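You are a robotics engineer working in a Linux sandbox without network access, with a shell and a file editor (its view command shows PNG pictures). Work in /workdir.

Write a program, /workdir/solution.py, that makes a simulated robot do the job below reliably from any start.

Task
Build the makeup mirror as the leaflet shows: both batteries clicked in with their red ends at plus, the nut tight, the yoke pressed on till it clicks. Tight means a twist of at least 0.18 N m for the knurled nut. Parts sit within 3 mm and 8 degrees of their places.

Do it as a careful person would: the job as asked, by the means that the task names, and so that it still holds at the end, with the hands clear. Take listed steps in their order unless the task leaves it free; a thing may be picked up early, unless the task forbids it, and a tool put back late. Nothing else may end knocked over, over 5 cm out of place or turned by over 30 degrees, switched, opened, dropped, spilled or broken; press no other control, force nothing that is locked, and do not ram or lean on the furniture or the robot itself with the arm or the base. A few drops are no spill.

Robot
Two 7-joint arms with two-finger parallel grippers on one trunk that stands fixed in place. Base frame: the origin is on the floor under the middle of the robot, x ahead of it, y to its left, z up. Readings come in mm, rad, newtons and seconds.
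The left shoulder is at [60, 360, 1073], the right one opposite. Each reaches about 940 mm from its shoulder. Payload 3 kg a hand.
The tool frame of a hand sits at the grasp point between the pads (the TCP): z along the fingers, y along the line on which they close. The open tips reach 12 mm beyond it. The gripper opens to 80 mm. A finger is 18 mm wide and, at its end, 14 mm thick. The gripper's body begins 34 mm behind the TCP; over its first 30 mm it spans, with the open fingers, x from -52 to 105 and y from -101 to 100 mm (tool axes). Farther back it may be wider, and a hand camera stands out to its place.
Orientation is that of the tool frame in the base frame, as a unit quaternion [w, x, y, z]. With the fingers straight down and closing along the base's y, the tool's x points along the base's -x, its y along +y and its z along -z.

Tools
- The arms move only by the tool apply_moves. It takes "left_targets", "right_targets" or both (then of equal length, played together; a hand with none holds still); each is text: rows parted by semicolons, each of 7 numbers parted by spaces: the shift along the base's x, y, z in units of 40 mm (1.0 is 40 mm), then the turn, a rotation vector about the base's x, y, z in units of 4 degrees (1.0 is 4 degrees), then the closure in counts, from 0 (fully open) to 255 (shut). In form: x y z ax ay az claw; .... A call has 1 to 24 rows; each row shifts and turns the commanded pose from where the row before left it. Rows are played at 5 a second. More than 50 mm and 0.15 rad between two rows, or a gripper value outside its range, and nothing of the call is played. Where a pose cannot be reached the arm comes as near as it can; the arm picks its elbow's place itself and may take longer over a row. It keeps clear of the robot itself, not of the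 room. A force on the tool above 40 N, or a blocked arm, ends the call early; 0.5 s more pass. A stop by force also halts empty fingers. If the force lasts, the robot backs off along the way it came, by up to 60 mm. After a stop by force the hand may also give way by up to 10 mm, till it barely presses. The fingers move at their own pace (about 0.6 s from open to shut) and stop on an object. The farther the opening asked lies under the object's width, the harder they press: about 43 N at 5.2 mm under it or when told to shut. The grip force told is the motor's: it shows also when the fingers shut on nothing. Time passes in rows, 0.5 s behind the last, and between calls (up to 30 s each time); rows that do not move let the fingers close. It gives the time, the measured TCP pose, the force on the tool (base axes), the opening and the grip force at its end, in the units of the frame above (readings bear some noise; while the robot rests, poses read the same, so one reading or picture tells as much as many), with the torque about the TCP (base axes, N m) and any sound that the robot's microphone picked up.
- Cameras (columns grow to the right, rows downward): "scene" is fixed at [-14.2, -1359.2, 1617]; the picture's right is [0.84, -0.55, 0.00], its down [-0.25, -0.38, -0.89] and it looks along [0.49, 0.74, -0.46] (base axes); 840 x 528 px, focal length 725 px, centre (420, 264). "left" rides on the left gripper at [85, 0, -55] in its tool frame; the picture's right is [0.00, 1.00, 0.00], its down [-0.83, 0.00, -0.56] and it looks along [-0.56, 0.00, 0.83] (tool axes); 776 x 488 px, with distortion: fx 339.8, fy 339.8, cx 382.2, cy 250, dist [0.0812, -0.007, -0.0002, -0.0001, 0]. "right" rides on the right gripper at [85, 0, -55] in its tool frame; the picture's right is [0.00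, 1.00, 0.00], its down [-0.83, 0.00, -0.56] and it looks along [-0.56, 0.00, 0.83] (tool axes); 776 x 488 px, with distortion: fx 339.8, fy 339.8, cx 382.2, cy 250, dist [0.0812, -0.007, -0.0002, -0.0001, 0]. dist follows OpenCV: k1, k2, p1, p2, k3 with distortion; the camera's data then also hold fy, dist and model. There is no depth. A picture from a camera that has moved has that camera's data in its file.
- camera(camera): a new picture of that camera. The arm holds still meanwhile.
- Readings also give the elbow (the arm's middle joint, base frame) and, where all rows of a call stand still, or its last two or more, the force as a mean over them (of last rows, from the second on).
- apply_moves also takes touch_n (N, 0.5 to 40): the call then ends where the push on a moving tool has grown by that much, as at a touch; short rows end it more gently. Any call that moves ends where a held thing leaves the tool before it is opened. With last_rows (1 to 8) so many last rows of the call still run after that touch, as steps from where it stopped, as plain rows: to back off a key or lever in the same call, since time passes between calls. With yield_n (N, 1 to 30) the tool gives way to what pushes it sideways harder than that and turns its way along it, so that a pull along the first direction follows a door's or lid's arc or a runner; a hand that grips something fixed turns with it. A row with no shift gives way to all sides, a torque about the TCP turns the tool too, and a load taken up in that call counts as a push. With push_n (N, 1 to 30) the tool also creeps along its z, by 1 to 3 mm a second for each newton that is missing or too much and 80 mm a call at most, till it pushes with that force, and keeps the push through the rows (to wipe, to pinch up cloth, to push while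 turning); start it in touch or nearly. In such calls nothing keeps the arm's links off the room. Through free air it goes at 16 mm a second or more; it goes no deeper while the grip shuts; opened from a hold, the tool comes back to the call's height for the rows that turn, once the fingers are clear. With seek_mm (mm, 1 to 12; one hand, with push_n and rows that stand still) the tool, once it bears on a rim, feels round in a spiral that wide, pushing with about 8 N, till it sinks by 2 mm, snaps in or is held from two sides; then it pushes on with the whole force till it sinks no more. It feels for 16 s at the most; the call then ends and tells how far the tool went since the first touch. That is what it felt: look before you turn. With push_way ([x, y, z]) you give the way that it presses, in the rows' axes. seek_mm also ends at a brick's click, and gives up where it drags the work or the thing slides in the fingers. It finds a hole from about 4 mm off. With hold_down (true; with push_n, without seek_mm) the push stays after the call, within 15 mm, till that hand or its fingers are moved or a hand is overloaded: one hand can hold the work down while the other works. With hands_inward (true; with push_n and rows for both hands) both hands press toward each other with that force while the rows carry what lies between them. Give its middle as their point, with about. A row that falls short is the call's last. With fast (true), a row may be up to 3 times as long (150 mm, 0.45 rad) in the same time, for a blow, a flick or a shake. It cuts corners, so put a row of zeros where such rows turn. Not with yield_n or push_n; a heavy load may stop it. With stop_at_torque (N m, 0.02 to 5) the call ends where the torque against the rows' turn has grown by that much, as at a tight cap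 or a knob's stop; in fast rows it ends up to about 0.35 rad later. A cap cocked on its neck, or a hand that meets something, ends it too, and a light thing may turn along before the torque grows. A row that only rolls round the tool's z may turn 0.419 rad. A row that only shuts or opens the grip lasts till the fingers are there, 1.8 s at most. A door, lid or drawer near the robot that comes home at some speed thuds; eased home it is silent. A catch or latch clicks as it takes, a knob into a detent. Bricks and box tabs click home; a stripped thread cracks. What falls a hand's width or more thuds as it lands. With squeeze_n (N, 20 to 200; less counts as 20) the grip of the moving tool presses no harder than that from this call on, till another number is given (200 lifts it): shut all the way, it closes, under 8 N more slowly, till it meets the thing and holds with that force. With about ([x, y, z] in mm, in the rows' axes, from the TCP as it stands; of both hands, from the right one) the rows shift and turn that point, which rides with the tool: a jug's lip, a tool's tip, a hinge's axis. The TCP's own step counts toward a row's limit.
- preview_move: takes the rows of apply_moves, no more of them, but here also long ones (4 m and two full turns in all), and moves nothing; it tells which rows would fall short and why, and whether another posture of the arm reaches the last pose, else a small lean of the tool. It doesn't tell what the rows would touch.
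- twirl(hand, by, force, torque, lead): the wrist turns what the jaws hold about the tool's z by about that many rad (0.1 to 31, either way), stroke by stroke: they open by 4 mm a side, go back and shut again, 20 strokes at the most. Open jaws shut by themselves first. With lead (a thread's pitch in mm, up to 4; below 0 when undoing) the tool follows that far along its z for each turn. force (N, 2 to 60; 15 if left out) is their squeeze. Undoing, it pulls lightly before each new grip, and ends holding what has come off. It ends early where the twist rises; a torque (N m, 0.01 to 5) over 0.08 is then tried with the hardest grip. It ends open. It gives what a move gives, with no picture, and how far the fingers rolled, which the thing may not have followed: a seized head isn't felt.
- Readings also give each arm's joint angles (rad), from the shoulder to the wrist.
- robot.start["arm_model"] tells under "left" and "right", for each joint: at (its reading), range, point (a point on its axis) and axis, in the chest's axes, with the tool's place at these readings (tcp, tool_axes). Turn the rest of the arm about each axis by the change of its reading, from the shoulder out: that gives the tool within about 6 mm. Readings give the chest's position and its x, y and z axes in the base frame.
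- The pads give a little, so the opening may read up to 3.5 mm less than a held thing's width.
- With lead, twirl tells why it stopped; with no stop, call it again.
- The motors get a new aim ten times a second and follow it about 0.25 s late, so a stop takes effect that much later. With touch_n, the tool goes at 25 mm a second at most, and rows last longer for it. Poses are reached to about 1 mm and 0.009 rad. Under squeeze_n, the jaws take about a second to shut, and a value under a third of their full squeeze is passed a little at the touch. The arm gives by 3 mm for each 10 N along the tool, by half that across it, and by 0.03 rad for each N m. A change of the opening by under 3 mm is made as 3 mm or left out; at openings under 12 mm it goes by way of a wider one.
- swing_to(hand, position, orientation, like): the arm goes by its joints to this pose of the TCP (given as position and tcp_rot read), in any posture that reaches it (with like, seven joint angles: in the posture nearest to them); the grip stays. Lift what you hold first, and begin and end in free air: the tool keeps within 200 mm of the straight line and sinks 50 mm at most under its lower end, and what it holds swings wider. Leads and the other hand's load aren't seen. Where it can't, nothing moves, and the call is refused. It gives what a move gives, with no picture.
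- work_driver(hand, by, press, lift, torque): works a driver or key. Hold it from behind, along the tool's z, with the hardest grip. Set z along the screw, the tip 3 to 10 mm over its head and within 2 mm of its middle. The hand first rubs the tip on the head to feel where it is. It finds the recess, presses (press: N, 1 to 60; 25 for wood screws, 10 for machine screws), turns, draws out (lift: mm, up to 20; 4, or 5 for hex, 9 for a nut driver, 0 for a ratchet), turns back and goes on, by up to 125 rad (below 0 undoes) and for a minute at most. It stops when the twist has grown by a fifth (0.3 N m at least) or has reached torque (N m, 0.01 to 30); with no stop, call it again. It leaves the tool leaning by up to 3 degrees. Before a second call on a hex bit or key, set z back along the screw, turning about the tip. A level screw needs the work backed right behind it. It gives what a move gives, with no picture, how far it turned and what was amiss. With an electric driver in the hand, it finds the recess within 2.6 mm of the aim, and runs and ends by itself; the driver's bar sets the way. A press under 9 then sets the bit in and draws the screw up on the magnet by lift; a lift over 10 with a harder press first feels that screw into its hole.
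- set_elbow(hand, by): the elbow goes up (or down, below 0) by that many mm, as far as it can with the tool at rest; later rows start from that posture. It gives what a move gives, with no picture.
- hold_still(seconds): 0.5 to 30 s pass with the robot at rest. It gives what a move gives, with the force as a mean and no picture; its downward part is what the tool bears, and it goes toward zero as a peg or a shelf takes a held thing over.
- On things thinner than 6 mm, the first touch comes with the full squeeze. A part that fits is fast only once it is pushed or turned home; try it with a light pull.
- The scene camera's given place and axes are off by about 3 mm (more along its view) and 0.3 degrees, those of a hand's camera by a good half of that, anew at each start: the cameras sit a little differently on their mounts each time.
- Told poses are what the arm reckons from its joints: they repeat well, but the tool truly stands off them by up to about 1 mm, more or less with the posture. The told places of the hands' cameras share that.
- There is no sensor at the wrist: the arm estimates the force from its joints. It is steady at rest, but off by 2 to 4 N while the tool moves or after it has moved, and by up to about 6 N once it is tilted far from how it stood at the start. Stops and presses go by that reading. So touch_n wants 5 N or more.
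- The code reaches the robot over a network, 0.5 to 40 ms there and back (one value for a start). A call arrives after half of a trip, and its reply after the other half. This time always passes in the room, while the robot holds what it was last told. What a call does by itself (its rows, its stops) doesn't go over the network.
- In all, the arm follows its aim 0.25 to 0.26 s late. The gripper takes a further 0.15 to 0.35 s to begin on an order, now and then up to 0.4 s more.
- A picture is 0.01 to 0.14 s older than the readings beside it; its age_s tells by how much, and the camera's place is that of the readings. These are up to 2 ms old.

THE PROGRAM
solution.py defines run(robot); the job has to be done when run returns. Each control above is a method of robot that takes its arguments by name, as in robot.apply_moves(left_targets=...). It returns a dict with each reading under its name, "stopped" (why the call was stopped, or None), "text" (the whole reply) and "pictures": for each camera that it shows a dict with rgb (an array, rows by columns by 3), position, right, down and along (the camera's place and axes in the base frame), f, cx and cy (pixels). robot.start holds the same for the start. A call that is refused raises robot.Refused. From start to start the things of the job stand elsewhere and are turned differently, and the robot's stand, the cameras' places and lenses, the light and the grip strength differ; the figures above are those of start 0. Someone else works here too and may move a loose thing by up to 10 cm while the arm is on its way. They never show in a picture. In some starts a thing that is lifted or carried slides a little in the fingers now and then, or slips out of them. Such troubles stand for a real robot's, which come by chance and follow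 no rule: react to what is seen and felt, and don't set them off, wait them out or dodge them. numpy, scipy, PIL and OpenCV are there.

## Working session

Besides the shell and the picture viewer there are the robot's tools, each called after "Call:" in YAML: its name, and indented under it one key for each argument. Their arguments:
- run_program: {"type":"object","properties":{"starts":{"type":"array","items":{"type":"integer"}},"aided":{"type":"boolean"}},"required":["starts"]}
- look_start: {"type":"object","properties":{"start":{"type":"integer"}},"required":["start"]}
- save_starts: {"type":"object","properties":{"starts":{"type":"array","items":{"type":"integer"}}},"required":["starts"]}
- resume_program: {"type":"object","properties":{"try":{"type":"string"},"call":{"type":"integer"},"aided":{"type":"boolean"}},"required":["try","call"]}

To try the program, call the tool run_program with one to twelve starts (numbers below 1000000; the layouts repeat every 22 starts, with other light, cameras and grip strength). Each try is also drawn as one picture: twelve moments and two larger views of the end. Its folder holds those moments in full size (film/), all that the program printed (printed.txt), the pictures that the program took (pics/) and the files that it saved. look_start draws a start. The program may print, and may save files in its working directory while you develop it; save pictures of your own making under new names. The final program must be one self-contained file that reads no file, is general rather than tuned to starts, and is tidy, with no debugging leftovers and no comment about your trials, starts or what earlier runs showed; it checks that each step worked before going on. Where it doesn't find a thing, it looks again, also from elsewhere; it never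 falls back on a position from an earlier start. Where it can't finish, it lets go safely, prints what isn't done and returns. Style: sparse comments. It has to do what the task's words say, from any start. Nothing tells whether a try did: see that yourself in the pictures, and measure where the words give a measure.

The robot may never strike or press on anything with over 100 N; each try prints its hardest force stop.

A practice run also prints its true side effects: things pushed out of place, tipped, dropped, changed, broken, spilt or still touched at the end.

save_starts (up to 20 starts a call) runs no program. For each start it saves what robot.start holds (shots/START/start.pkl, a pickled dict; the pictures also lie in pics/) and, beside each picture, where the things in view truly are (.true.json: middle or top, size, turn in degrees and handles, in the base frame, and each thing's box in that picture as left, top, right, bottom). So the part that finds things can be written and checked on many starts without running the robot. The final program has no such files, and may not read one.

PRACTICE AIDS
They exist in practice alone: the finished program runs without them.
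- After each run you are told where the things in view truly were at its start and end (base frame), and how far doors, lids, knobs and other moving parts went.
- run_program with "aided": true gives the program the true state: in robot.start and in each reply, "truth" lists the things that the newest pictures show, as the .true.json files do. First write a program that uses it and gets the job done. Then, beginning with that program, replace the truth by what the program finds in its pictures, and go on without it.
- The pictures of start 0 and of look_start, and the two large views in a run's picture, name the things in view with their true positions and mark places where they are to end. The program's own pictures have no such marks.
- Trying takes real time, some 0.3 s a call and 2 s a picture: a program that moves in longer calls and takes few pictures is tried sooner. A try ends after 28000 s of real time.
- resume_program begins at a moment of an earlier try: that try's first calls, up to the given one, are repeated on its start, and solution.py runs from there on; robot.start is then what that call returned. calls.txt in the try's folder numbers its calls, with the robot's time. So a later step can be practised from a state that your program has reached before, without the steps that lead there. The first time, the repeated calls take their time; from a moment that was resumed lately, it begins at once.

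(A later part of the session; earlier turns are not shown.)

```bash
cd /workdir && cat dev/src/d_job.py
```

```text
# ---------------------------------------------------------------- looking

LOOKOUTS = {"left": (150,), "right": (-130, -460)}
PARKED = {"left": stand(530, 150, 1380, hand(0)), "right": stand(500, -480, 1120, hand(0))}
BATTERIES = "battery 1", "battery 2"


class Watcher(Table):
    """Moves the cameras about and keeps track of the things."""

    def __init__(self, robot):
        super().__init__()
        self.robot = robot
        self.left, self.right = Arm(robot, "left"), Arm(robot, "right")
        self.arm, self.searches = self.left, 0
        self.held = self.grip = self.hold = self.first_hold = self.aim = None

    def use(self, arm):
        if arm is not self.arm:
            self.park()
            self.arm = arm

    def park(self):
        self.arm.opening = OPEN
        self.travel(PARKED[self.arm.side])

    @property
    def load(self):
        return apply(self.hold, SKINS[kind(self.held)]) if self.held else None

    @property
    def slipped(self):
        return self.held and abs(self.arm.width - self.grip.width) > min(3, self.grip.width / 2)

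    def travel(self, goal, *onward):
        if abs(self.arm.read("joint angles")[4]) > 2.2:
            self.arm.untwist()
        poses = self.plan_way(self.arm, goal, self.load, onward)
        poses = drop_test(self, poses)  #D
        stopped = poses and self.arm.play(poses)
        if stopped:
            raise Trouble(stopped)
        if max(gap(self.arm.pose, goal)) > 3:
            self.arm.go(goal)

    def survey(self):
        self.views = []
        for arm in (self.left, self.right):
            self.use(arm)
            shots = [arm.first_shot]
            for y in LOOKOUTS[arm.side]:
                arm.go(stand(570, y, 1030, hand(0, 12)))
                shots.insert(0, (arm.look().picture, arm.pose))
            for shot in shots[::-1]:
                if not arm.calibrated:
                    arm.calibrate(*shot)
            self.views += [arm.view_of(*shot) for shot in shots]
            arm.wood = wood_colour(arm.view_of(*shots[0]))
        self.find_wall()
        for name, stance in LAID_OUT.items():
            found = sightings(name, [stance], self.views)
            for i, key in enumerate(BATTERIES if name == "battery" else (name,)):
                if i < len(found):
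                    self.note(key, found[i])
                elif name != "leaflet":
                    self.lost.add(key)
            if found and name in ("leaflet", "base", "head", "yoke"):
                for view in self.views:
                    view.cover.append((SOLIDS[name], found[0]))
        if not self.lost.intersection(BATTERIES):
            one, other = (self.loose[key] for key in BATTERIES)
            self.loose["battery rest"] = frame((one + other)[:3, 3] / 2, one[:3, :3])

    def note(self, key, T):
        on_rest = key in ("yoke", "head") and T[2, 2] > 0.99 and abs((T - LAID_OUT[key].pose)[2, 3]) < 5
        for each in (key, key + " rest") if on_rest else (key,):
            self.loose[each] = T
            self.lost.discard(each)
        note_pose('note', key, T, self.robot)  #D

    def look(self):
        view = self.arm.look()
        if self.held:
            self.check_hold(view)
        return view

    def check_hold(self, view):
        """Measures how the part lies in the fingers, also if it has slid down in them, and hides it in the view."""
        name = kind(self.held)
        if self.slipped:
            raise Trouble(f"the {name} slipped out")
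        solids, doubt, expected = SOLIDS[name], np.array(PARTS[name].doubt), view.tool @ self.first_hold
        T, share = fit(solids, expected, [view], doubt, view.tool, 12)
        slides = [fit(solids, shifted(expected, -drop * Z), [view], doubt * (1.5, 1, 1.5, 1, 2, 1), view.tool, 30)[0]
                  for drop in (4, 11, 18, 25)]
        slid, slid_share = best(fit(solids, slid, [view], doubt, view.tool) for slid in slides)
        log('hold', name, '%.2f %.2f' % (share, slid_share), f1(six_of(inv(view.tool) @ T @ inv(self.first_hold))), f1(six_of(inv(view.tool) @ slid @ inv(self.first_hold))))  #D
        note_fit(name, view, expected, T, share)  #D
        if slid_share > share + 0.1:
            T, share = slid, slid_share
        if share > 0.3:
            self.hold = inv(view.tool) @ T
            if max(gap(self.hold, self.first_hold)) > 4:
                self.first_hold = self.hold
        note_pose('held', name, view.tool @ self.hold, self.robot)  #D
        view.cover.append((solids, view.tool @ self.hold))

    def look_at(self, point, distance, bearing=0, slanted=False):
        """Takes a picture of a point from about that far and that side; gives None where the arm has no room for it."""
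        arm, clearance = self.arm, self.gauge(self.arm, self.load)
        tries = [(1, 20), (1, 5), (1, -10), (1.3, 5), (1.3, -10), (1.3, -25), (1.8, -25)]
        for farther, lean in [(1, -5)] * slanted + tries:
            T = frame(rotation=hand(heading(point - arm.shoulder) + bearing, lean))
            T = shifted(T, point - apply(T @ arm.mount, farther * distance * np.array([0, -0.1, 1])))
            if arm.slack(T) > 10 and clearance(T) > 25:
                arm.opening = 0 if self.held else OPEN
                self.travel(T)
                return self.look()
        return None

    def see_base(self):
        """A picture from where the hand is, or from above if its camera points past the base."""
        view = self.look()
        if view.pose[2, 2] > -0.65:
            view = self.look_at(apply(self.base, 80 * Z), 280) or view
        return view

    def model(self, key):
        """A thing's solids; the base's include what is fitted on it, as far as that shows."""
        if key != "base":
            return SOLIDS[kind(key)] + HEAD * (key == "head rest" and "head" in self.loose)
        solids = BASE[:1] + ROD if self.has("cover") else BASE
        if self.has("cover") and not self.has("yoke"):
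            solids = solids + BLADE
        return solids + [solid.raised(T[2, 3]) for name, T in self.fitted if name not in ("battery", "head")
                         for solid in SOLIDS[name]]

    def known(self):
        things = [(kind(key), T) for key, T in self.loose.items() if key not in self.lost]
        return things + [(name, self.base @ T) for name, T in self.fitted if "base" not in self.lost]

    def is_twin(self, key, T):
        """Whether a sighting of a battery is really one of the other battery."""
        return any(name == kind(key) and norm((T - other)[:2, 3]) < 12 for name, other in self.known())

    def find(self, key):
        """Looks for a thing however it lies: first where it was, then all over the table, and from several sides."""
        self.use(self.right)
        name, stances, below = kind(key), FALLEN[kind(key)], 0
        supports = cKDTree(self.obstacles(*self.lost))
        if key == "base" and self.has("cover"):
            below, supports = PARTS["cover"].seat, None
            name, stances = "cover", [Stance(COVER_COLOURS, on_table(below, self.base[:3, :3]))]
        cover = [(SOLIDS[other], T) for other, T in self.known() if other in ("leaflet", "head", "yoke", "column", name)]
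        spots = [(*self.loose[key][:2, 3], TABLE)] if key in self.loose else []
        self.searches += 1
        side = 23 * self.searches % 60 - 30
        for spot in np.array(spots + [(700, y, TABLE) for y in (-100, -450, 220)]):
            views = []
            for bearings in ((-60, 0, 60), (120, -120)):
                for bearing in bearings:
                    view = self.look_at(spot, 330, side + bearing, bearing != 0)
                    if view:
                        view.cover += cover
                        views.append(view)
                for T in sightings(name, stances, views, [(v - 270, v + 270) for v in spot[:2]], supports)[:3] if views else ():
                    if not self.is_twin(key, T) and self.confirm(key, shifted(T, -below * Z), views, side + 30):
                        return
        raise Trouble(f"the {kind(key)} was not found")

    def confirm(self, key, T, views, bearing):
        """Takes a closer look at a sighting from another side, and notes its pose if it holds."""
        before, self.loose[key] = self.loose.get(key), T
        middle = middle_of(kind(key), T)
        close = self.look_at(middle, 220, bearing, True) or self.look_at(middle, 220)
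        if close:
            flat, leaning = (fit(self.model(key), T, [close] + views, spread, frame(middle), 14)
                             for spread in (ON_TABLE, ANYHOW))
            log('confirm %.2f %.2f' % (flat[1], leaning[1]))  #D
            leans = norm(six_of(leaning[0] @ inv(T))[3:5]) > 4 and leaning[1] > flat[1] + 0.03
            T, share = leaning if leans and key not in ("base", "head rest") else flat
            note_fit(key, close, self.loose[key], T, share)  #D
            if share > 0.4 and not self.is_twin(key, T):
                self.note(key, settled(kind(key), levelled(kind(key), T)))
                if key in BATTERIES and norm((T - self.base)[:2, 3]) < 100:
                    self.check_base(close)
                return True
        del self.loose[key]
        if before is not None:
            self.loose[key] = before
        return False

    def locate(self, keys):
        for key in self.lost.intersection(keys):
            self.find(key)

    def measure(self, key, view, limit, spread=ON_TABLE, yaws=(0,)):
        """Refits a loose thing in a view, where it is expected within the limit."""
        before = self.loose[key]
        for wide in (1, 3):
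            doubt = np.multiply(spread, (wide, wide, 1, 1, 1, 1))
            T, share = best(fit(self.model(key), before @ spin, [view], doubt, upright_pivot(before), 14 * wide)
                            for spin in spins(Z, yaws))
            if share > 0.38:
                break
        note_fit(key, view, before, T, share, self.model(key))  #D
        note_pose('measure %.2f' % share, key, T, self.robot)  #D
        if share < 0.38 or norm(T[:3, 3] - before[:3, 3]) > limit:
            self.lost.add(key)
            raise Trouble(f"the {kind(key)} is not where it was")
        self.loose[key] = T

    def check_base(self, view):
        self.measure("base", view, 12, (2.5, 2.5, 1, 0.2, 0.2, 1.5), (0,) if self.has("cover") else (0, -5, 5, -10, 10))

    def turn_by_marks(self, views):
        T = fit(BASE[:2], self.base, views, ON_TABLE, search=14)[0]
        marks = grid_of((36, 38.7, 41.5), (-SLOT, SLOT), 16)
        return [(T @ spin, views[-1].sample("red", apply(T @ spin, marks))) for spin in spins(Z, range(0, 360, 2))]

    def turn_by_shape(self, views):
        shape, doubt = BLADE, 1
        if self.has("yoke"):
            shape, doubt, views = [solid.raised(PARTS["yoke"].seat) for solid in YOKE], 3, views[-1:]
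        fits = [fit(shape, self.base @ spin, views, np.array([doubt, doubt, 1, 0.1, 0.1, 8]), shifted(self.base, 108 * Z), 6)
                for spin in spins(Z, range(-90, 90, 10))]
        return [(frame(self.base[:3, 3], turn(Z, heading(T[:, 0]))), share) for T, share in fits]

    def read_base(self):
        """Finds the base's exact place and turn: by its plus marks, else by the blade or the yoke."""
        self.use(self.right)
        self.locate(["base"])
        covered, views = self.has("cover"), []
        height, distance = (150, 250) if self.has("yoke") else (108, 85) if covered else (20, 250)
        for bearing in (0, 70, 180, -70):
            view = self.look_at(apply(self.base, height * Z), distance, bearing)
            if view is None:
                continue
            if covered and not self.has("yoke"):
                # Each view is a little off; the earlier ones are made to agree with this one.
                before = self.base
                self.check_base(view)
                views = [old.moved((self.base - before)[:3, 3]) for old in views]
            views.append(view)
            if len(views) > covered:
                T, merit = best(self.turn_by_shape(views) if covered else self.turn_by_marks(views))
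                note_pose('turn %.2f' % merit, 'base', T, self.robot)  #D
                if merit > 0.45:
                    self.loose["base"] = T
                    return self.check_base(view)
        self.lost.add("base")
        raise Trouble("the base's turn was not seen")

    def lies_on(self, key, seat, above=3.5, askew=7):
        """Whether a loose part was last seen at a seat in the base, at most that high above it and that much askew."""
        if key not in self.loose or key in self.lost:
            return False
        name = kind(key)
        T = inv(self.base @ seat) @ self.loose[key]
        T = T @ FLIPS[name] if name in ("column", "head") and T[2, 2] < 0 else T
        axes = (0,) if name == "battery" else (2,) if name in ROUND else (0, 2)
        return norm(T[:2, 3]) < 6 and -6 < T[2, 3] < above and all(T[i, i] > math.cos(math.radians(askew)) for i in axes)

    def check_seat(self, key, seat, view):
        """Makes sure by sight that a part which was let go is at its seat."""
        name = kind(key)
        if name != "cover":
            view.cover.append((SOLIDS[name], self.base @ seat))
            self.check_base(view)
            view.cover.pop()
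        expected = self.base @ seat
        view.cover.append((ROD + BLADE, self.base))
        aside = 4 if name == "cover" else 1
        T, share = fit(SOLIDS[name], expected, [view], np.array([aside, aside, 3, 2, 2, 2]), search=14)
        note_fit(name, view, expected, T, share)  #D
        log('seat', name, '%.2f' % share, f1(six_of(inv(expected) @ T)))  #D
        if share < 0.38:
            self.lost.add(key)
            raise Trouble(f"the {name} is not on the base")
        if name == "cover" and norm((T - expected)[:3, 3]) < 15:
            self.loose["base"] = shifted(self.base, (T - expected)[:3, 3] * (1, 1, 0))
        self.note(key, T)
        if not self.lies_on(key, seat):
            raise Trouble(f"the {name} is not seated")

    def count_in(self, key, seat):
        del self.loose[key]
        self.fitted.append((kind(key), seat))
        self.right.clicked = False


# ---------------------------------------------------------------- handling

class Handler(Watcher):
    """Takes, carries and sets down the parts."""

    def follow(self, key, pose, view, limit):
        """Measures a thing anew, and moves a hand pose along with it."""
        before = self.loose[key]
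        self.measure(key, view, limit)
        spun = turn(Z, 0 if key in ROUND and abs(before[2, 2]) > 0.99 else six_of(self.loose[key] @ inv(before))[5])
        return frame(spun @ (pose - before)[:3, 3] + (*self.loose[key][:2, 3], before[2, 3]), spun @ pose[:3, :3])

    def pick(self, key, grip):
        arm, name, points = self.arm, kind(key), self.obstacles(key)
        pose = self.aim = self.loose[key] @ grip.pose
        arm.opening = self.widest(arm, [lifted(pose, up) for up in (22, 45, 70, 100)], grip.width, points)
< truncated lines 310-539 >
...ay it stops higher up, and that far aside, to see the base."""
        arm, name, clearance = self.arm, kind(self.held), self.gauge(self.arm, self.load)

        def lookout(pose):
            spots = [shifted(pose, (above + 22) * Z + aside * turn(Z, heading(pose[:, 0]) + angle) @ X)
                     for angle in (180, 135, -135, 90, -90)]
            return max(spots, key=lambda T: min(clearance(T), arm.slack(T) + 10, 20))

        target = self.choose([self.base @ seat for seat in seats])
        if target is None:
            raise Trouble(f"the {name} cannot be put on as it is held")
        seat, pose, off = inv(self.base) @ target, target @ inv(self.hold), (arm.pose @ self.hold - target)[:3, 3]
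        self.aim = pose
        if name in ROUND and norm(off[:2]) < 5 and off[2] < above - 8:
            return seat, shifted(arm.pose, -off[2] * Z)
        for _ in range(3):
            self.travel(lookout(pose), pose)
            self.check_base(self.see_base())
            before, pose = pose, self.base @ seat @ inv(self.hold)
            if max(gap(before, pose)) < 5:
                break
        if gap(arm.pose, pose)[1] > 10:
            self.travel(lookout(pose), pose)
        arm.go(shifted(pose, (above + 22) * Z), step=20)
        arm.go(shifted(pose, (above + 8) * Z), step=20, touch_n=10)
        arm.go(shifted(pose, above * Z), step=20, within=1.0, touch_n=10)
        return seat, pose

    def hover(self, over):
        """Brings the empty hand a little above a pose."""
        arm = self.right
        if max(gap(arm.pose, over)) > 25:
            arm.opening = 56
            self.travel(shifted(over, 30 * Z))
        else:
            arm.rise(max(10, over[2, 3] - arm.pose[2, 3] + 5))
        arm.go(shifted(over, 14 * Z), within=1)

    def press_home(self):
        """Presses on what is below with the shut fingertips; tells whether it clicked."""
        arm = self.right
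        arm.jaws(0)
        arm.lower(17, 6, 2)
        arm.press()
        log('click', arm.clicked, 'height %.1f' % arm.pose[2, 3])  #D
        arm.rise(15)
        return arm.clicked

    def recover(self):
        """Frees the hand after a mishap, and notes the pose that it was after and a part that it has lost."""
        arm = self.arm
        arm.reading = self.robot.hold_still(seconds=1.0)
        if self.aim is not None and not (self.slipped and self.grip.fits):
            self.mishaps.append(self.aim)
        if self.slipped:
            key = self.release(0)
            self.loose[key] = frame((*self.loose[key][:2, 3], TABLE))
        if not self.held:
            arm.jaws(min(OPEN, arm.width + 14))
        if arm.pose[2, 3] < TABLE + 260:
            arm.move(shifted(arm.pose, (10 if self.held in ROUND else 30) * Z) if self.held else lifted(arm.pose, 30), 10)

    def start_afresh(self):
        self.arm.untwist()
        if self.held:
            self.put_aside()

    def let_go(self):
        """Empties the hand: onto a free place if it can, else onto whatever is below."""
        try:
            self.put_aside()
        except Trouble:
            self.recover()
        if self.held:
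            self.arm.lower(self.arm.pose[2, 3] - TABLE, 7)
            self.release(18)
            self.arm.rise(45)


# ---------------------------------------------------------------- the steps

PITCH = 1.75
TWIST = 0.3
PRESSING = dict(push_n=20, push_way=[0, 0, -1])


class Job(Handler):
    def __init__(self, robot):
        super().__init__(robot)
        self.rest_home, self.idle_twists = None, []

    def set_base(self):
        """Reads the base, and shifts or turns it a little where the hand could not work on it."""
        if self.held and self.held not in BATTERIES:
            self.put_aside()
        self.read_base()
        if self.has("cover") or self.handy(self.base, self.obstacles("base"), 3):
            return
        if self.held:
            self.put_aside()
        points, base = self.obstacles("base"), self.base
        nearby = cKDTree(points[:, :2])
        for x, y, angle in sorted(grid_of(range(-160, 161, 10), range(-160, 161, 10), range(-45, 46, 5)),
                                  key=lambda v: norm(v * (1, 1, 1.5))):
            place = frame(base[:3, 3] + (x, y, 0), turn(Z, angle) @ base[:3, :3])
            if nearby.query(place[:2, 3])[0] > 75 and self.handy(place, points, 16) and self.is_bare(place[:3, 3], 75):
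                log('base goes by', x, y, angle)  #D
                grip = self.plan_fetch("base", base, [place]).grip
                if grip:
                    self.pick("base", grip)
                    self.put_down(place, [place])
                    return self.read_base()
                break
        raise Trouble("the base is out of reach")

    def click_in(self, slot):
        """Presses a battery into its clips; one that lies aslant, on an end wall, is pressed toward its high end."""
        arm, expected = self.right, self.base @ shifted(slot, 5 * Z)
        self.hover(self.base @ slot @ grip_at(7, 10, -12, math.copysign(90, slot[1, 3])))
        view = arm.look()
        view.cover.append((ROD + BLADE, self.base))
        T, share = best(fit(BATTERY, expected @ spin, [view], np.array([2, 0.5, 1.5, 0.1, 3, 1]))
                        for spin in spins(Y, (0, -9, 9)))
        log('level %.2f' % share, f1(six_of(inv(expected) @ T)))  #D
        if share < 0.38:
            raise Trouble("the battery is not on its clips")
        if abs(T[2, 0]) > math.sin(math.radians(5)):
            arm.go(shifted(arm.pose, math.copysign(10, T[2, 0]) * self.base[:3, 0] + 2 * Z), within=1)
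        self.press_home()

    def put_battery(self):
        arm, keys = self.right, [key for key in BATTERIES if key in self.loose or key in self.lost or key == self.held]
        taken = [T[1, 3] for name, T in self.fitted if name == "battery"]
        slots = [stand(0, y, PARTS["battery"].seat) for y in (-SLOT, SLOT) if y not in taken]
        if not self.held:
            self.locate(keys)
        key, slot = next(((key, slot) for key in keys for slot in slots if self.lies_on(key, slot, 10, 16)), (None, None))
        if key is None:
            seats = [shifted(slot, 11 * Z) @ spin for slot in slots for spin in ROLLED]
            self.fetch(keys, seats)
            slot = stand(0, self.align(seats, 5)[0][1, 3].round(), PARTS["battery"].seat)
            if SKEW: arm.go(shifted(arm.pose, SKEW.pop(0) * self.base[:3, 0]), within=0.6)  #D
            arm.lower(14, 6, 2)
            key = self.release(8)
        self.click_in(slot)
        arm.opening = OPEN
        arm.rise(50)
        view = arm.look()
        self.check_seat(key, slot, view)
        minus, plus = (view.sample("red", apply(self.base @ slot, grid_of((15 * end, 19 * end), 0, 0))) for end in SIDES)
        log('red ends', f2((minus, plus)))  #D
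        if minus > plus + 0.3:
            self.lost.add(key)
            raise Trouble("the battery lies the wrong way round")
        self.count_in(key, slot)

    def thread_on(self, name):
        """Lowers the cover, the column or the nut over the rod; the nut stays on top of the thread."""
        arm, height = self.right, PARTS[name].seat + (10 if name == "nut" else 0)
        seat = stand(0, 0, height)
        self.locate([name])
        if not self.lies_on(name, seat):
            seats = [seat @ spin for spin in ANY_YAW]
            self.fetch([name], seats)
            pose = self.align(seats, 113 - height, 110 if name == "cover" else 0)[1]
            self.set_in(pose)
            if name == "nut" and arm.pose[2, 3] < pose[2, 3] - 4.5:
                # Only its underside catches on the thread.
                self.hold = self.first_hold = self.hold @ FLIPS["nut"]
                arm.rise(36, 6)
                raise Trouble("the nut is upside down")
            self.release(18)
            arm.rise(124 - height)
            arm.jaws(OPEN)
        self.check_seat(name, seat, self.see_base())
        self.count_in(name, seat)

    def grip_nut(self, yaw):
        """Winds the wrist back and grips the nut, noting what the free hand reads for no twist."""
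        arm, nut = self.right, self.fitted[-1][1]
        arm.spin((yaw - tilt_and_yaw(arm.pose)[1] + 20) % 360 - 20)
        self.idle_twists.append(arm.twist)
        arm.go(stand(*self.base[:2, 3], TABLE + nut[2, 3] + 14, hand(yaw)), within=1)
        self.idle_twists.append(arm.twist)
        if abs(arm.jaws(0) - PARTS["nut"].grips[0].width) > 2.5:
            raise Trouble("the grip on the nut failed")

    def stroke_nut(self, yaw, firmly):
        """Turns the nut by one stroke of the wrist; tells whether it may have reached its seat."""
        arm, nut, seat = self.right, self.fitted[-1][1], PARTS["nut"].seat
        self.grip_nut(yaw)
        stopped = arm.spin(-280, 5, stop_at_torque=TWIST, **PRESSING) if firmly else arm.spin(-280)
        angle = (yaw - tilt_and_yaw(arm.pose)[1] + 20) % 360 - 20
        nut[2, 3] = max(seat, nut[2, 3] - PITCH * angle / 360)
        arm.jaws(44)
        log('turned %.0f' % angle, 'to %.1f' % nut[2, 3])  #D
        if stopped and "torque" not in stopped:
            raise Trouble(stopped)
        return bool(stopped) or nut[2, 3] == seat

    def wring_nut(self, yaw):
        """Turns the nut on in small steps; tells whether the twist, as a mean over four of them, has reached TWIST."""
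        arm, twists, tight = self.right, [], False
        self.grip_nut(yaw)
        while len(twists) < 14 and not tight:
            stopped = arm.spin(-4, hold_down=True, **PRESSING)
            if stopped:
                raise Trouble(stopped)
            twists.append(arm.twist - np.mean(self.idle_twists))
            tight = sum(twists[-4:]) > 4 * TWIST
        arm.jaws(44)
        log('turned %.0f' % (4 * len(twists)), 'wrung', f2(twists), 'idle %.2f %.2f' % (np.mean(self.idle_twists), np.std(self.idle_twists)))  #D
        return tight

    def screw_nut(self):
        """Runs the nut down, then tightens it while pressing the base onto the table."""
        arm, nut, seat = self.right, self.fitted[-1][1], PARTS["nut"].seat
        yaw = heading(self.base[:3, 3] - arm.shoulder) - arm.roll_range[0] - 20
        arm.opening = 44
        self.travel(stand(*self.base[:2, 3], TABLE + 140, hand(yaw)))
        self.check_base(arm.look())
        note_nut(self)  #D
        while nut[2, 3] > seat + 2.4:
            self.stroke_nut(yaw, False)
        tight = any(self.stroke_nut(yaw, True) and self.wring_nut(yaw) for _ in range(6))
        arm.rise(45)
        arm.jaws(OPEN)
        view = arm.look()
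        note_nut(self)  #D
        self.check_base(view)
        fits = [fit(NUT, self.base @ stand(0, 0, seat + up), [view], np.array([0.5, 0.5, 3, 0.5, 0.5, 0.1]))
                for up in (0, 5, 10)]
        height = (inv(self.base) @ best(fits)[0])[2, 3]
        log('nut height %.1f' % height, 'tight', tight)  #D
        if height > seat + 3:
            nut[2, 3] = height
        if height > seat + 3 or not tight:
            raise Trouble("the nut is not tight")

    def put_yoke(self):
        arm, seats = self.right, [shifted(spin, PARTS["yoke"].seat * Z) for spin in HALF_TURN]
        if not self.held:
            self.locate(["yoke"])
        seat = next((seat for seat in seats if self.lies_on("yoke", seat, 6)), None)
        if seat is None:
            self.fetch(["yoke"], seats)
            seat, pose = self.align(seats, 19)
            self.set_in(pose)
            self.release(18)
            self.loose["base"] = shifted(self.base, (arm.pose - pose)[:3, 3] * (0.5, 0.5, 0))
        overs = [self.base @ seat @ grip_at(32.5, 0, yaw=yaw) for yaw in (-21, 21, 159, 201)]
        self.hover(min((over for over in overs if arm.slack(over) > -10),
                       key=lambda over: gap(over, arm.pose)[1], default=overs[0]))
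        clicked = self.press_home()
        arm.rise(70)
        arm.jaws(OPEN)
        self.check_seat("yoke", seat, arm.look())
        if not clicked:
            raise Trouble("the yoke did not click")
        self.count_in("yoke", seat)

    def put_head(self):
        arm, seats = self.right, [shifted(spin, PARTS["head"].seat * Z) for spin in HALF_TURN]
        self.locate(["head"])
        seat = next((seat for seat in seats if self.lies_on("head", seat)), None)
        if seat is None:
            self.fetch(["head"], seats)
            seat, pose = self.align(seats, 20)
            self.set_in(pose, 4)
            self.release(30)
            arm.rise(45)
            arm.jaws(OPEN)
        self.check_seat("head", seat, self.see_base())
        self.count_in("head", seat)

    def put_rest_back(self):
        if self.rest_home is not None:
            self.locate(["head rest"])
            if self.loose["head rest"][:3, 0] @ self.rest_home[:3, 0] < 0:
                self.rest_home = self.rest_home @ HALF_TURN[1]
            self.slide_rest(self.rest_home)
            distance, angle = gap(self.loose["head rest"], self.rest_home)
            if distance > 25 or angle > 15:
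                raise Trouble("the head's rest is not back in its place")

    def attempt(self, title, step):
        """Tries a step till it works, freeing the hand and looking again after each mishap."""
        for failures in range(10):
            self.aim = None
            try:
                if failures in (4, 7):
                    self.start_afresh()
                if "base" in self.lost and step not in (self.set_base, self.let_go, self.park):
                    self.set_base()
                step()
                return True
            except (Trouble, self.robot.Refused) as trouble:
                print(f"{title}: {str(trouble).partition(';')[0]}")
                log('TROUBLE', title, trouble)  #D
                self.recover()
        return False

    def steps(self):
        return [("looking over the table", self.survey), ("readying the base", self.set_base),
                ("the first battery", self.put_battery), ("the second battery", self.put_battery),
                *[(f"the {name}", functools.partial(self.thread_on, name)) for name in ROUND],
                ("tightening the nut", self.screw_nut), ("reading the blade", self.read_base), ("the yoke", self.put_yoke),
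                ("the mirror head", self.put_head), ("putting the head's rest back", self.put_rest_back)]


def work(job, steps):
    try:
        while steps and job.attempt(*steps[0]):
            save_state(job, steps[0][0])  #D
            steps.pop(0)
    except Exception as error:
        print(f"{steps[0][0]}: {error!r}")
        log(traceback.format_exc())  #D
    if steps:
        save_state(job, 'gave up')  #D
        print("Not done:", ", ".join(title for title, _ in steps))
    else:
        print("The mirror is built.")
    if job.held:
        job.attempt("letting go", job.let_go)
    job.attempt("clearing the hand", job.park)
```

```bash
cd /workdir && sed -n 305,545p dev/src/d_job.py
```

```text
    def pick(self, key, grip):
        arm, name, points = self.arm, kind(key), self.obstacles(key)
        pose = self.aim = self.loose[key] @ grip.pose
        arm.opening = self.widest(arm, [lifted(pose, up) for up in (22, 45, 70, 100)], grip.width, points)
        self.travel(lifted(pose, 70), pose)
        pose = self.follow(key, pose, arm.look(), 15)
        arm.go(lifted(pose, 22), step=20)
        pose = self.follow(key, pose, arm.look(), 4)
        arm.jaws(min(grip.width + 28, self.widest(arm, [pose, lifted(pose, 11)], grip.width, points)))
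        self.lost.add(key)
        arm.go(pose, step=5, within=1.2, touch_n=10)
        width = arm.jaws(0)
        if abs(width - grip.width) > 2:
            raise Trouble(f"the grip on the {name} failed")
        self.lost.discard(key)
        hold = hold_of(name, inv(self.loose.pop(key)) @ pose)
        if name == "yoke" and grip.fits:
            # The pads settle on the nearest flats of the hub.
            askew = wrap(2 * heading(hold[:, 0])) / 2
            hold = frame(rotation=turn(Z, math.copysign(11.25, askew) - askew)) @ hold
        self.held, self.grip, self.hold, self.first_hold, arm.clicked = key, grip._replace(width=width), hold, hold, False
        arm.rise(25, 10)
        self.look()
        if (arm.pose @ hold)[2, 3] - (arm.pose @ self.hold)[2, 3] > 10 and grip.fits:
            arm.lower(25, 7)
            self.release(18)
            raise Trouble(f"the {name} slid in the fingers")

    def release(self, extra):
        """Lets go; the part counts as lost till it has been seen again."""
        key, self.held = self.held, None
        self.loose[key] = self.arm.pose @ self.hold
        self.lost.add(key)
        self.arm.jaws(min(OPEN, self.grip.width + extra))
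        return key

    def set_in(self, pose, slack=6):
        """Lowers the held part till it touches, and feels for the way on as long as it is too high."""
        arm, floor = self.arm, (pose @ self.hold)[2, 3]
        for seeks_left in (2, 1, 0):
            arm.lower(arm.pose[2, 3] - pose[2, 3] + 8, 8, 3)
            log('left to go %.1f' % (arm.pose[2, 3] - pose[2, 3]))  #D
            if arm.pose[2, 3] - pose[2, 3] < 2.5 and arm.width > self.grip.width - 3:
                return
            self.look()
            if (arm.pose @ self.hold)[2, 3] < floor + slack:
                return
            if seeks_left:
                arm.seek()
        raise Trouble(f"the {kind(self.held)} did not go on")

    def choose(self, targets, grace=2):
        """The easiest of the targets at which the held part can be let go, or None."""
        options = self.placings(self.arm, self.hold, self.grip.width, targets, self.obstacles(), grace)
        return next((target for _, target in options[:5] if self.arm.reaches(target @ inv(self.hold))), None)

    def put_down(self, place, ways):
        arm, name, target = self.arm, kind(self.held), self.choose(ways)
        if target is None:
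            raise Trouble(f"the {name} cannot be put down as it is held")
        self.aim = target @ inv(self.hold)
        self.travel(shifted(self.aim, 20 * Z), self.aim)
        self.look()
        pose = target @ inv(self.hold)
        if name == "head" and self.grip.fits:
            self.set_in(pose)
        else:
            arm.go(shifted(pose, 16 * Z), within=1, touch_n=10)
            arm.lower(arm.pose[2, 3] - pose[2, 3] + 2, 10 if name == "base" else 7, 3)
        key = self.release(18)
        if name == "cover" and self.grip.width < 2 * WALL:
            arm.go(arm.pose @ stand(0, 0, -35), step=10)
        arm.go(lifted(arm.pose, 45), step=20)
        arm.jaws(OPEN)
        self.loose[key] = place
        self.measure(key, arm.look(), 15)
        self.loose[key] = at_height(self.loose[key], place[2, 3])
        self.lost.discard(key)

    def put_aside(self):
        """Lays the held part on the table, or the head back on its rest."""
        self.look()
        options = itertools.islice(self.places(self.held, self.arm.pose @ self.hold, self.arm.pose[:3, 3]), 400)
        if self.held == "head" and self.grip.fits:
            rest = self.loose["head rest"]
            options = itertools.chain([(rest, [rest @ spin for spin in HALF_TURN])], options)
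        for place, ways in options:
            if self.choose(ways, 0) is not None:
                return self.put_down(place, ways)
        raise Trouble(f"there is no place for the {kind(self.held)}")

    def plan_fetch(self, key, T, targets):
        return self.plan_move(self.right, key, T, self.grips_on(self.right, key, T, fitting=True), targets)

    def plan_relay(self, arm, key, T, targets, moves, count=240):
        """The first of so many moves that leave a part where and how the right hand can take it well.

        With no number of moves, it is one to any open spot."""
        grips, relays = list(self.grips_on(arm, key, T)), []
        options = self.places(key, T, T[:3, 3]) if moves == 1 else self.places(key, T, (660, -300, 0), 4)
        for place, ways in itertools.islice(options, count if grips else 0):
            if max(gap(place, T)) < (20 if moves else 60):
                continue
            if moves == 1 and not any(self.grips_on(self.right, key, place, fitting=True)):
                continue
            cost, grip = self.plan_move(arm, key, T, grips, ways)
            if grip and moves:
                onward = (self.plan_fetch(key, place, targets) if moves == 1
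                          else self.plan_relay(self.right, key, place, targets, 1, 48))
                cost += onward.cost if onward.cost < 30 * moves else math.inf
            if cost < math.inf:
                relays.append(Relay(cost, grip, place, ways))
            if len(relays) == 4:
                break
        return min(relays, key=first, default=Relay(math.inf, None, None, None))

    def bring_closer(self, key, targets):
        for moves, arm in itertools.product((1, 2, None), (self.right, self.left)):
            if any(self.grips_on(arm, key, self.loose[key])):
                self.use(arm)
                relay = self.plan_relay(arm, key, self.loose[key], targets, moves, 120 if moves == 2 else 240)
                if relay.grip:
                    log('relay', arm.side, moves, round(relay.cost), f1(relay.place[:3, 3]))  #D
                    self.pick(key, relay.grip)
                    return self.put_down(relay.place, relay.ways)
        self.shove(key)

    def shove(self, key):
        """Makes room round a part that no hand can grip."""
        for arm in (self.right, self.left):
            self.use(arm)
            plan = self.plan_shove(arm, key)
            if plan:
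                pushed, pose, shift = plan
                log('shove', pushed, f1(pose[:3, 3]), f1(shift))  #D
                self.aim, arm.opening = pose, 0
                self.travel(lifted(pose, 70), pose)
                self.lost.update((key, pushed))
                arm.go(lifted(pose, 25), step=20, touch_n=10)
                arm.go(pose, step=5, within=1.2, touch_n=10)
                arm.move(shifted(pose, shift), 5, touch_n=14 if pushed == key else 25)
                self.loose[pushed] = shifted(self.loose[pushed], (arm.pose - pose)[:3, 3] - 10 * unit(shift))
                arm.move(shifted(arm.pose, -6 * unit(shift)))
                arm.rise(60)
                break
        self.lost.add(key)
        raise Trouble(f"the {kind(key)} could not be gripped where it was")

    def plan_slide(self, goal):
        """The cost and the grip on a post of the head's rest that is easiest for sliding it to the goal."""
        points, own = self.obstacles("head", "head rest"), np.r_[SKINS["head rest"], SKINS["head"]]
        rest = self.loose["head rest"]
        return min((Plan(sum(self.effort(self.right, T @ grip, 27, points, apply(T, own), 1.5) for T in (rest, goal)), grip)
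                    for grip in POST_GRIPS), key=first)

    def slide_rest(self, goal):
        """Slides the head's rest over the table, with the head if that is on it."""
        self.use(self.right)
        arm, loaded = self.right, "head" in self.loose
        cost, grip = self.plan_slide(goal)
        if cost == math.inf:
            raise Trouble("the head's rest is out of reach")
        self.lost.update(["head"] * loaded)
        back = stand(0, 0, -45)
        self.aim, arm.opening = self.loose["head rest"] @ grip, OPEN
        self.travel(self.aim @ back, self.aim, goal @ grip, goal @ grip @ back)
        self.measure("head rest", arm.look(), 15)
        self.lost.add("head rest")
        pose = frame((*self.loose["head rest"][:2, 3], LAID_OUT["head"].pose[2, 3]),
                     turn(Z, heading(self.loose["head rest"][:, 0])))
        try:
            arm.opening = 27
            arm.go(pose @ grip @ stand(0, 0, -20), step=10, within=1.2)
            arm.go(pose @ grip, step=5, within=1.2, touch_n=10)
            if abs(arm.jaws(0) - 17) > 3:
                raise Trouble("the grip on the head's rest failed")
            arm.go(shifted(frame((*goal[:2, 3], pose[2, 3]), turn(Z, heading(goal[:, 0]))) @ grip, 0.5 * Z), step=8)
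            self.loose["head rest"] = arm.pose @ inv(grip)
        finally:
            # The inner finger has to get out from under the head before it rises.
            arm.jaws(22)
            arm.move(shifted(arm.pose, -20 * unit(arm.pose[:3, 2] * (1, 1, 0.1))), 7)
            arm.move(arm.pose @ stand(0, 0, -35), 10)
        arm.jaws(OPEN)
        self.measure("head rest", arm.look(), 20)
        self.note("head" if loaded else "head rest", self.loose["head rest"])

    def pull_rest(self, targets):
        """Slides the head's rest toward the robot, no farther than the hand needs to take the head."""
        rest = self.loose["head rest"]
        if self.rest_home is None:
            self.rest_home = rest
        nearby = cKDTree(self.obstacles("head", "head rest")[:, :2])
        inward, options = unit((self.right.shoulder - rest[:3, 3]) * (1, 1, 0)), [(math.inf, None)]
        for distance, aside in itertools.product(range(30, 221, 15), (0, -25, 25, -50, 50)):
            goal = shifted(rest, distance * turn(Z, aside) @ inward)
            swept = np.concatenate([apply(shifted(rest, k * (goal - rest)[:3, 3]), SKINS["head rest"]) for k in (0.3, 0.65, 1)])
            if nearby.query(swept[:, :2])[0].min() > 12 and self.plan_slide(goal)[0] < math.inf:
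                self.loose["head rest"] = goal
                options.append((self.plan_fetch("head", goal, targets).cost, goal))
                self.loose["head rest"] = rest
                if options[-1][0] < 10:
                    break
        goal = min(options, key=first)[1]
        if goal is None:
            raise Trouble("the head is out of reach")
        log('rest goes by', f1((goal - rest)[:2, 3]), len(options))  #D
        self.slide_rest(goal)

    def fetch(self, keys, seats):
        """Has the right hand take one of the parts, so that it can be put at one of the seats in the base."""
        targets = [self.base @ seat for seat in seats]
        if self.held:
            self.look()
            if self.arm is self.right and self.grip.fits and self.choose(targets) is not None:
                return
            self.put_aside()
        self.locate(keys)
        for moves_left in (3, 2, 1, 0):
            self.use(self.right)
            (_, grip), key = min(((self.plan_fetch(key, self.loose[key], targets), key) for key in keys),
                                 key=lambda option: option[0].cost)
            if grip:
                return self.pick(key, grip)
            if moves_left and key == "head" and gap(self.loose[key], self.loose["head rest"])[0] < 5:
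                self.pull_rest(targets)
            elif moves_left:
                self.bring_closer(key, targets)
        raise Trouble(f"the {kind(key)} cannot be gripped where it is")

    def align(self, seats, above, aside=0.0):
        """Brings the held part exactly over one of its seats, that much above it; gives the seat and the hand's pose there.

        On the way it stops higher up, and that far aside, to see the base."""
        arm, name, clearance = self.arm, kind(self.held), self.gauge(self.arm, self.load)

        def lookout(pose):
            spots = [shifted(pose, (above + 22) * Z + aside * turn(Z, heading(pose[:, 0]) + angle) @ X)
                     for angle in (180, 135, -135, 90, -90)]
            return max(spots, key=lambda T: min(clearance(T), arm.slack(T) + 10, 20))
```

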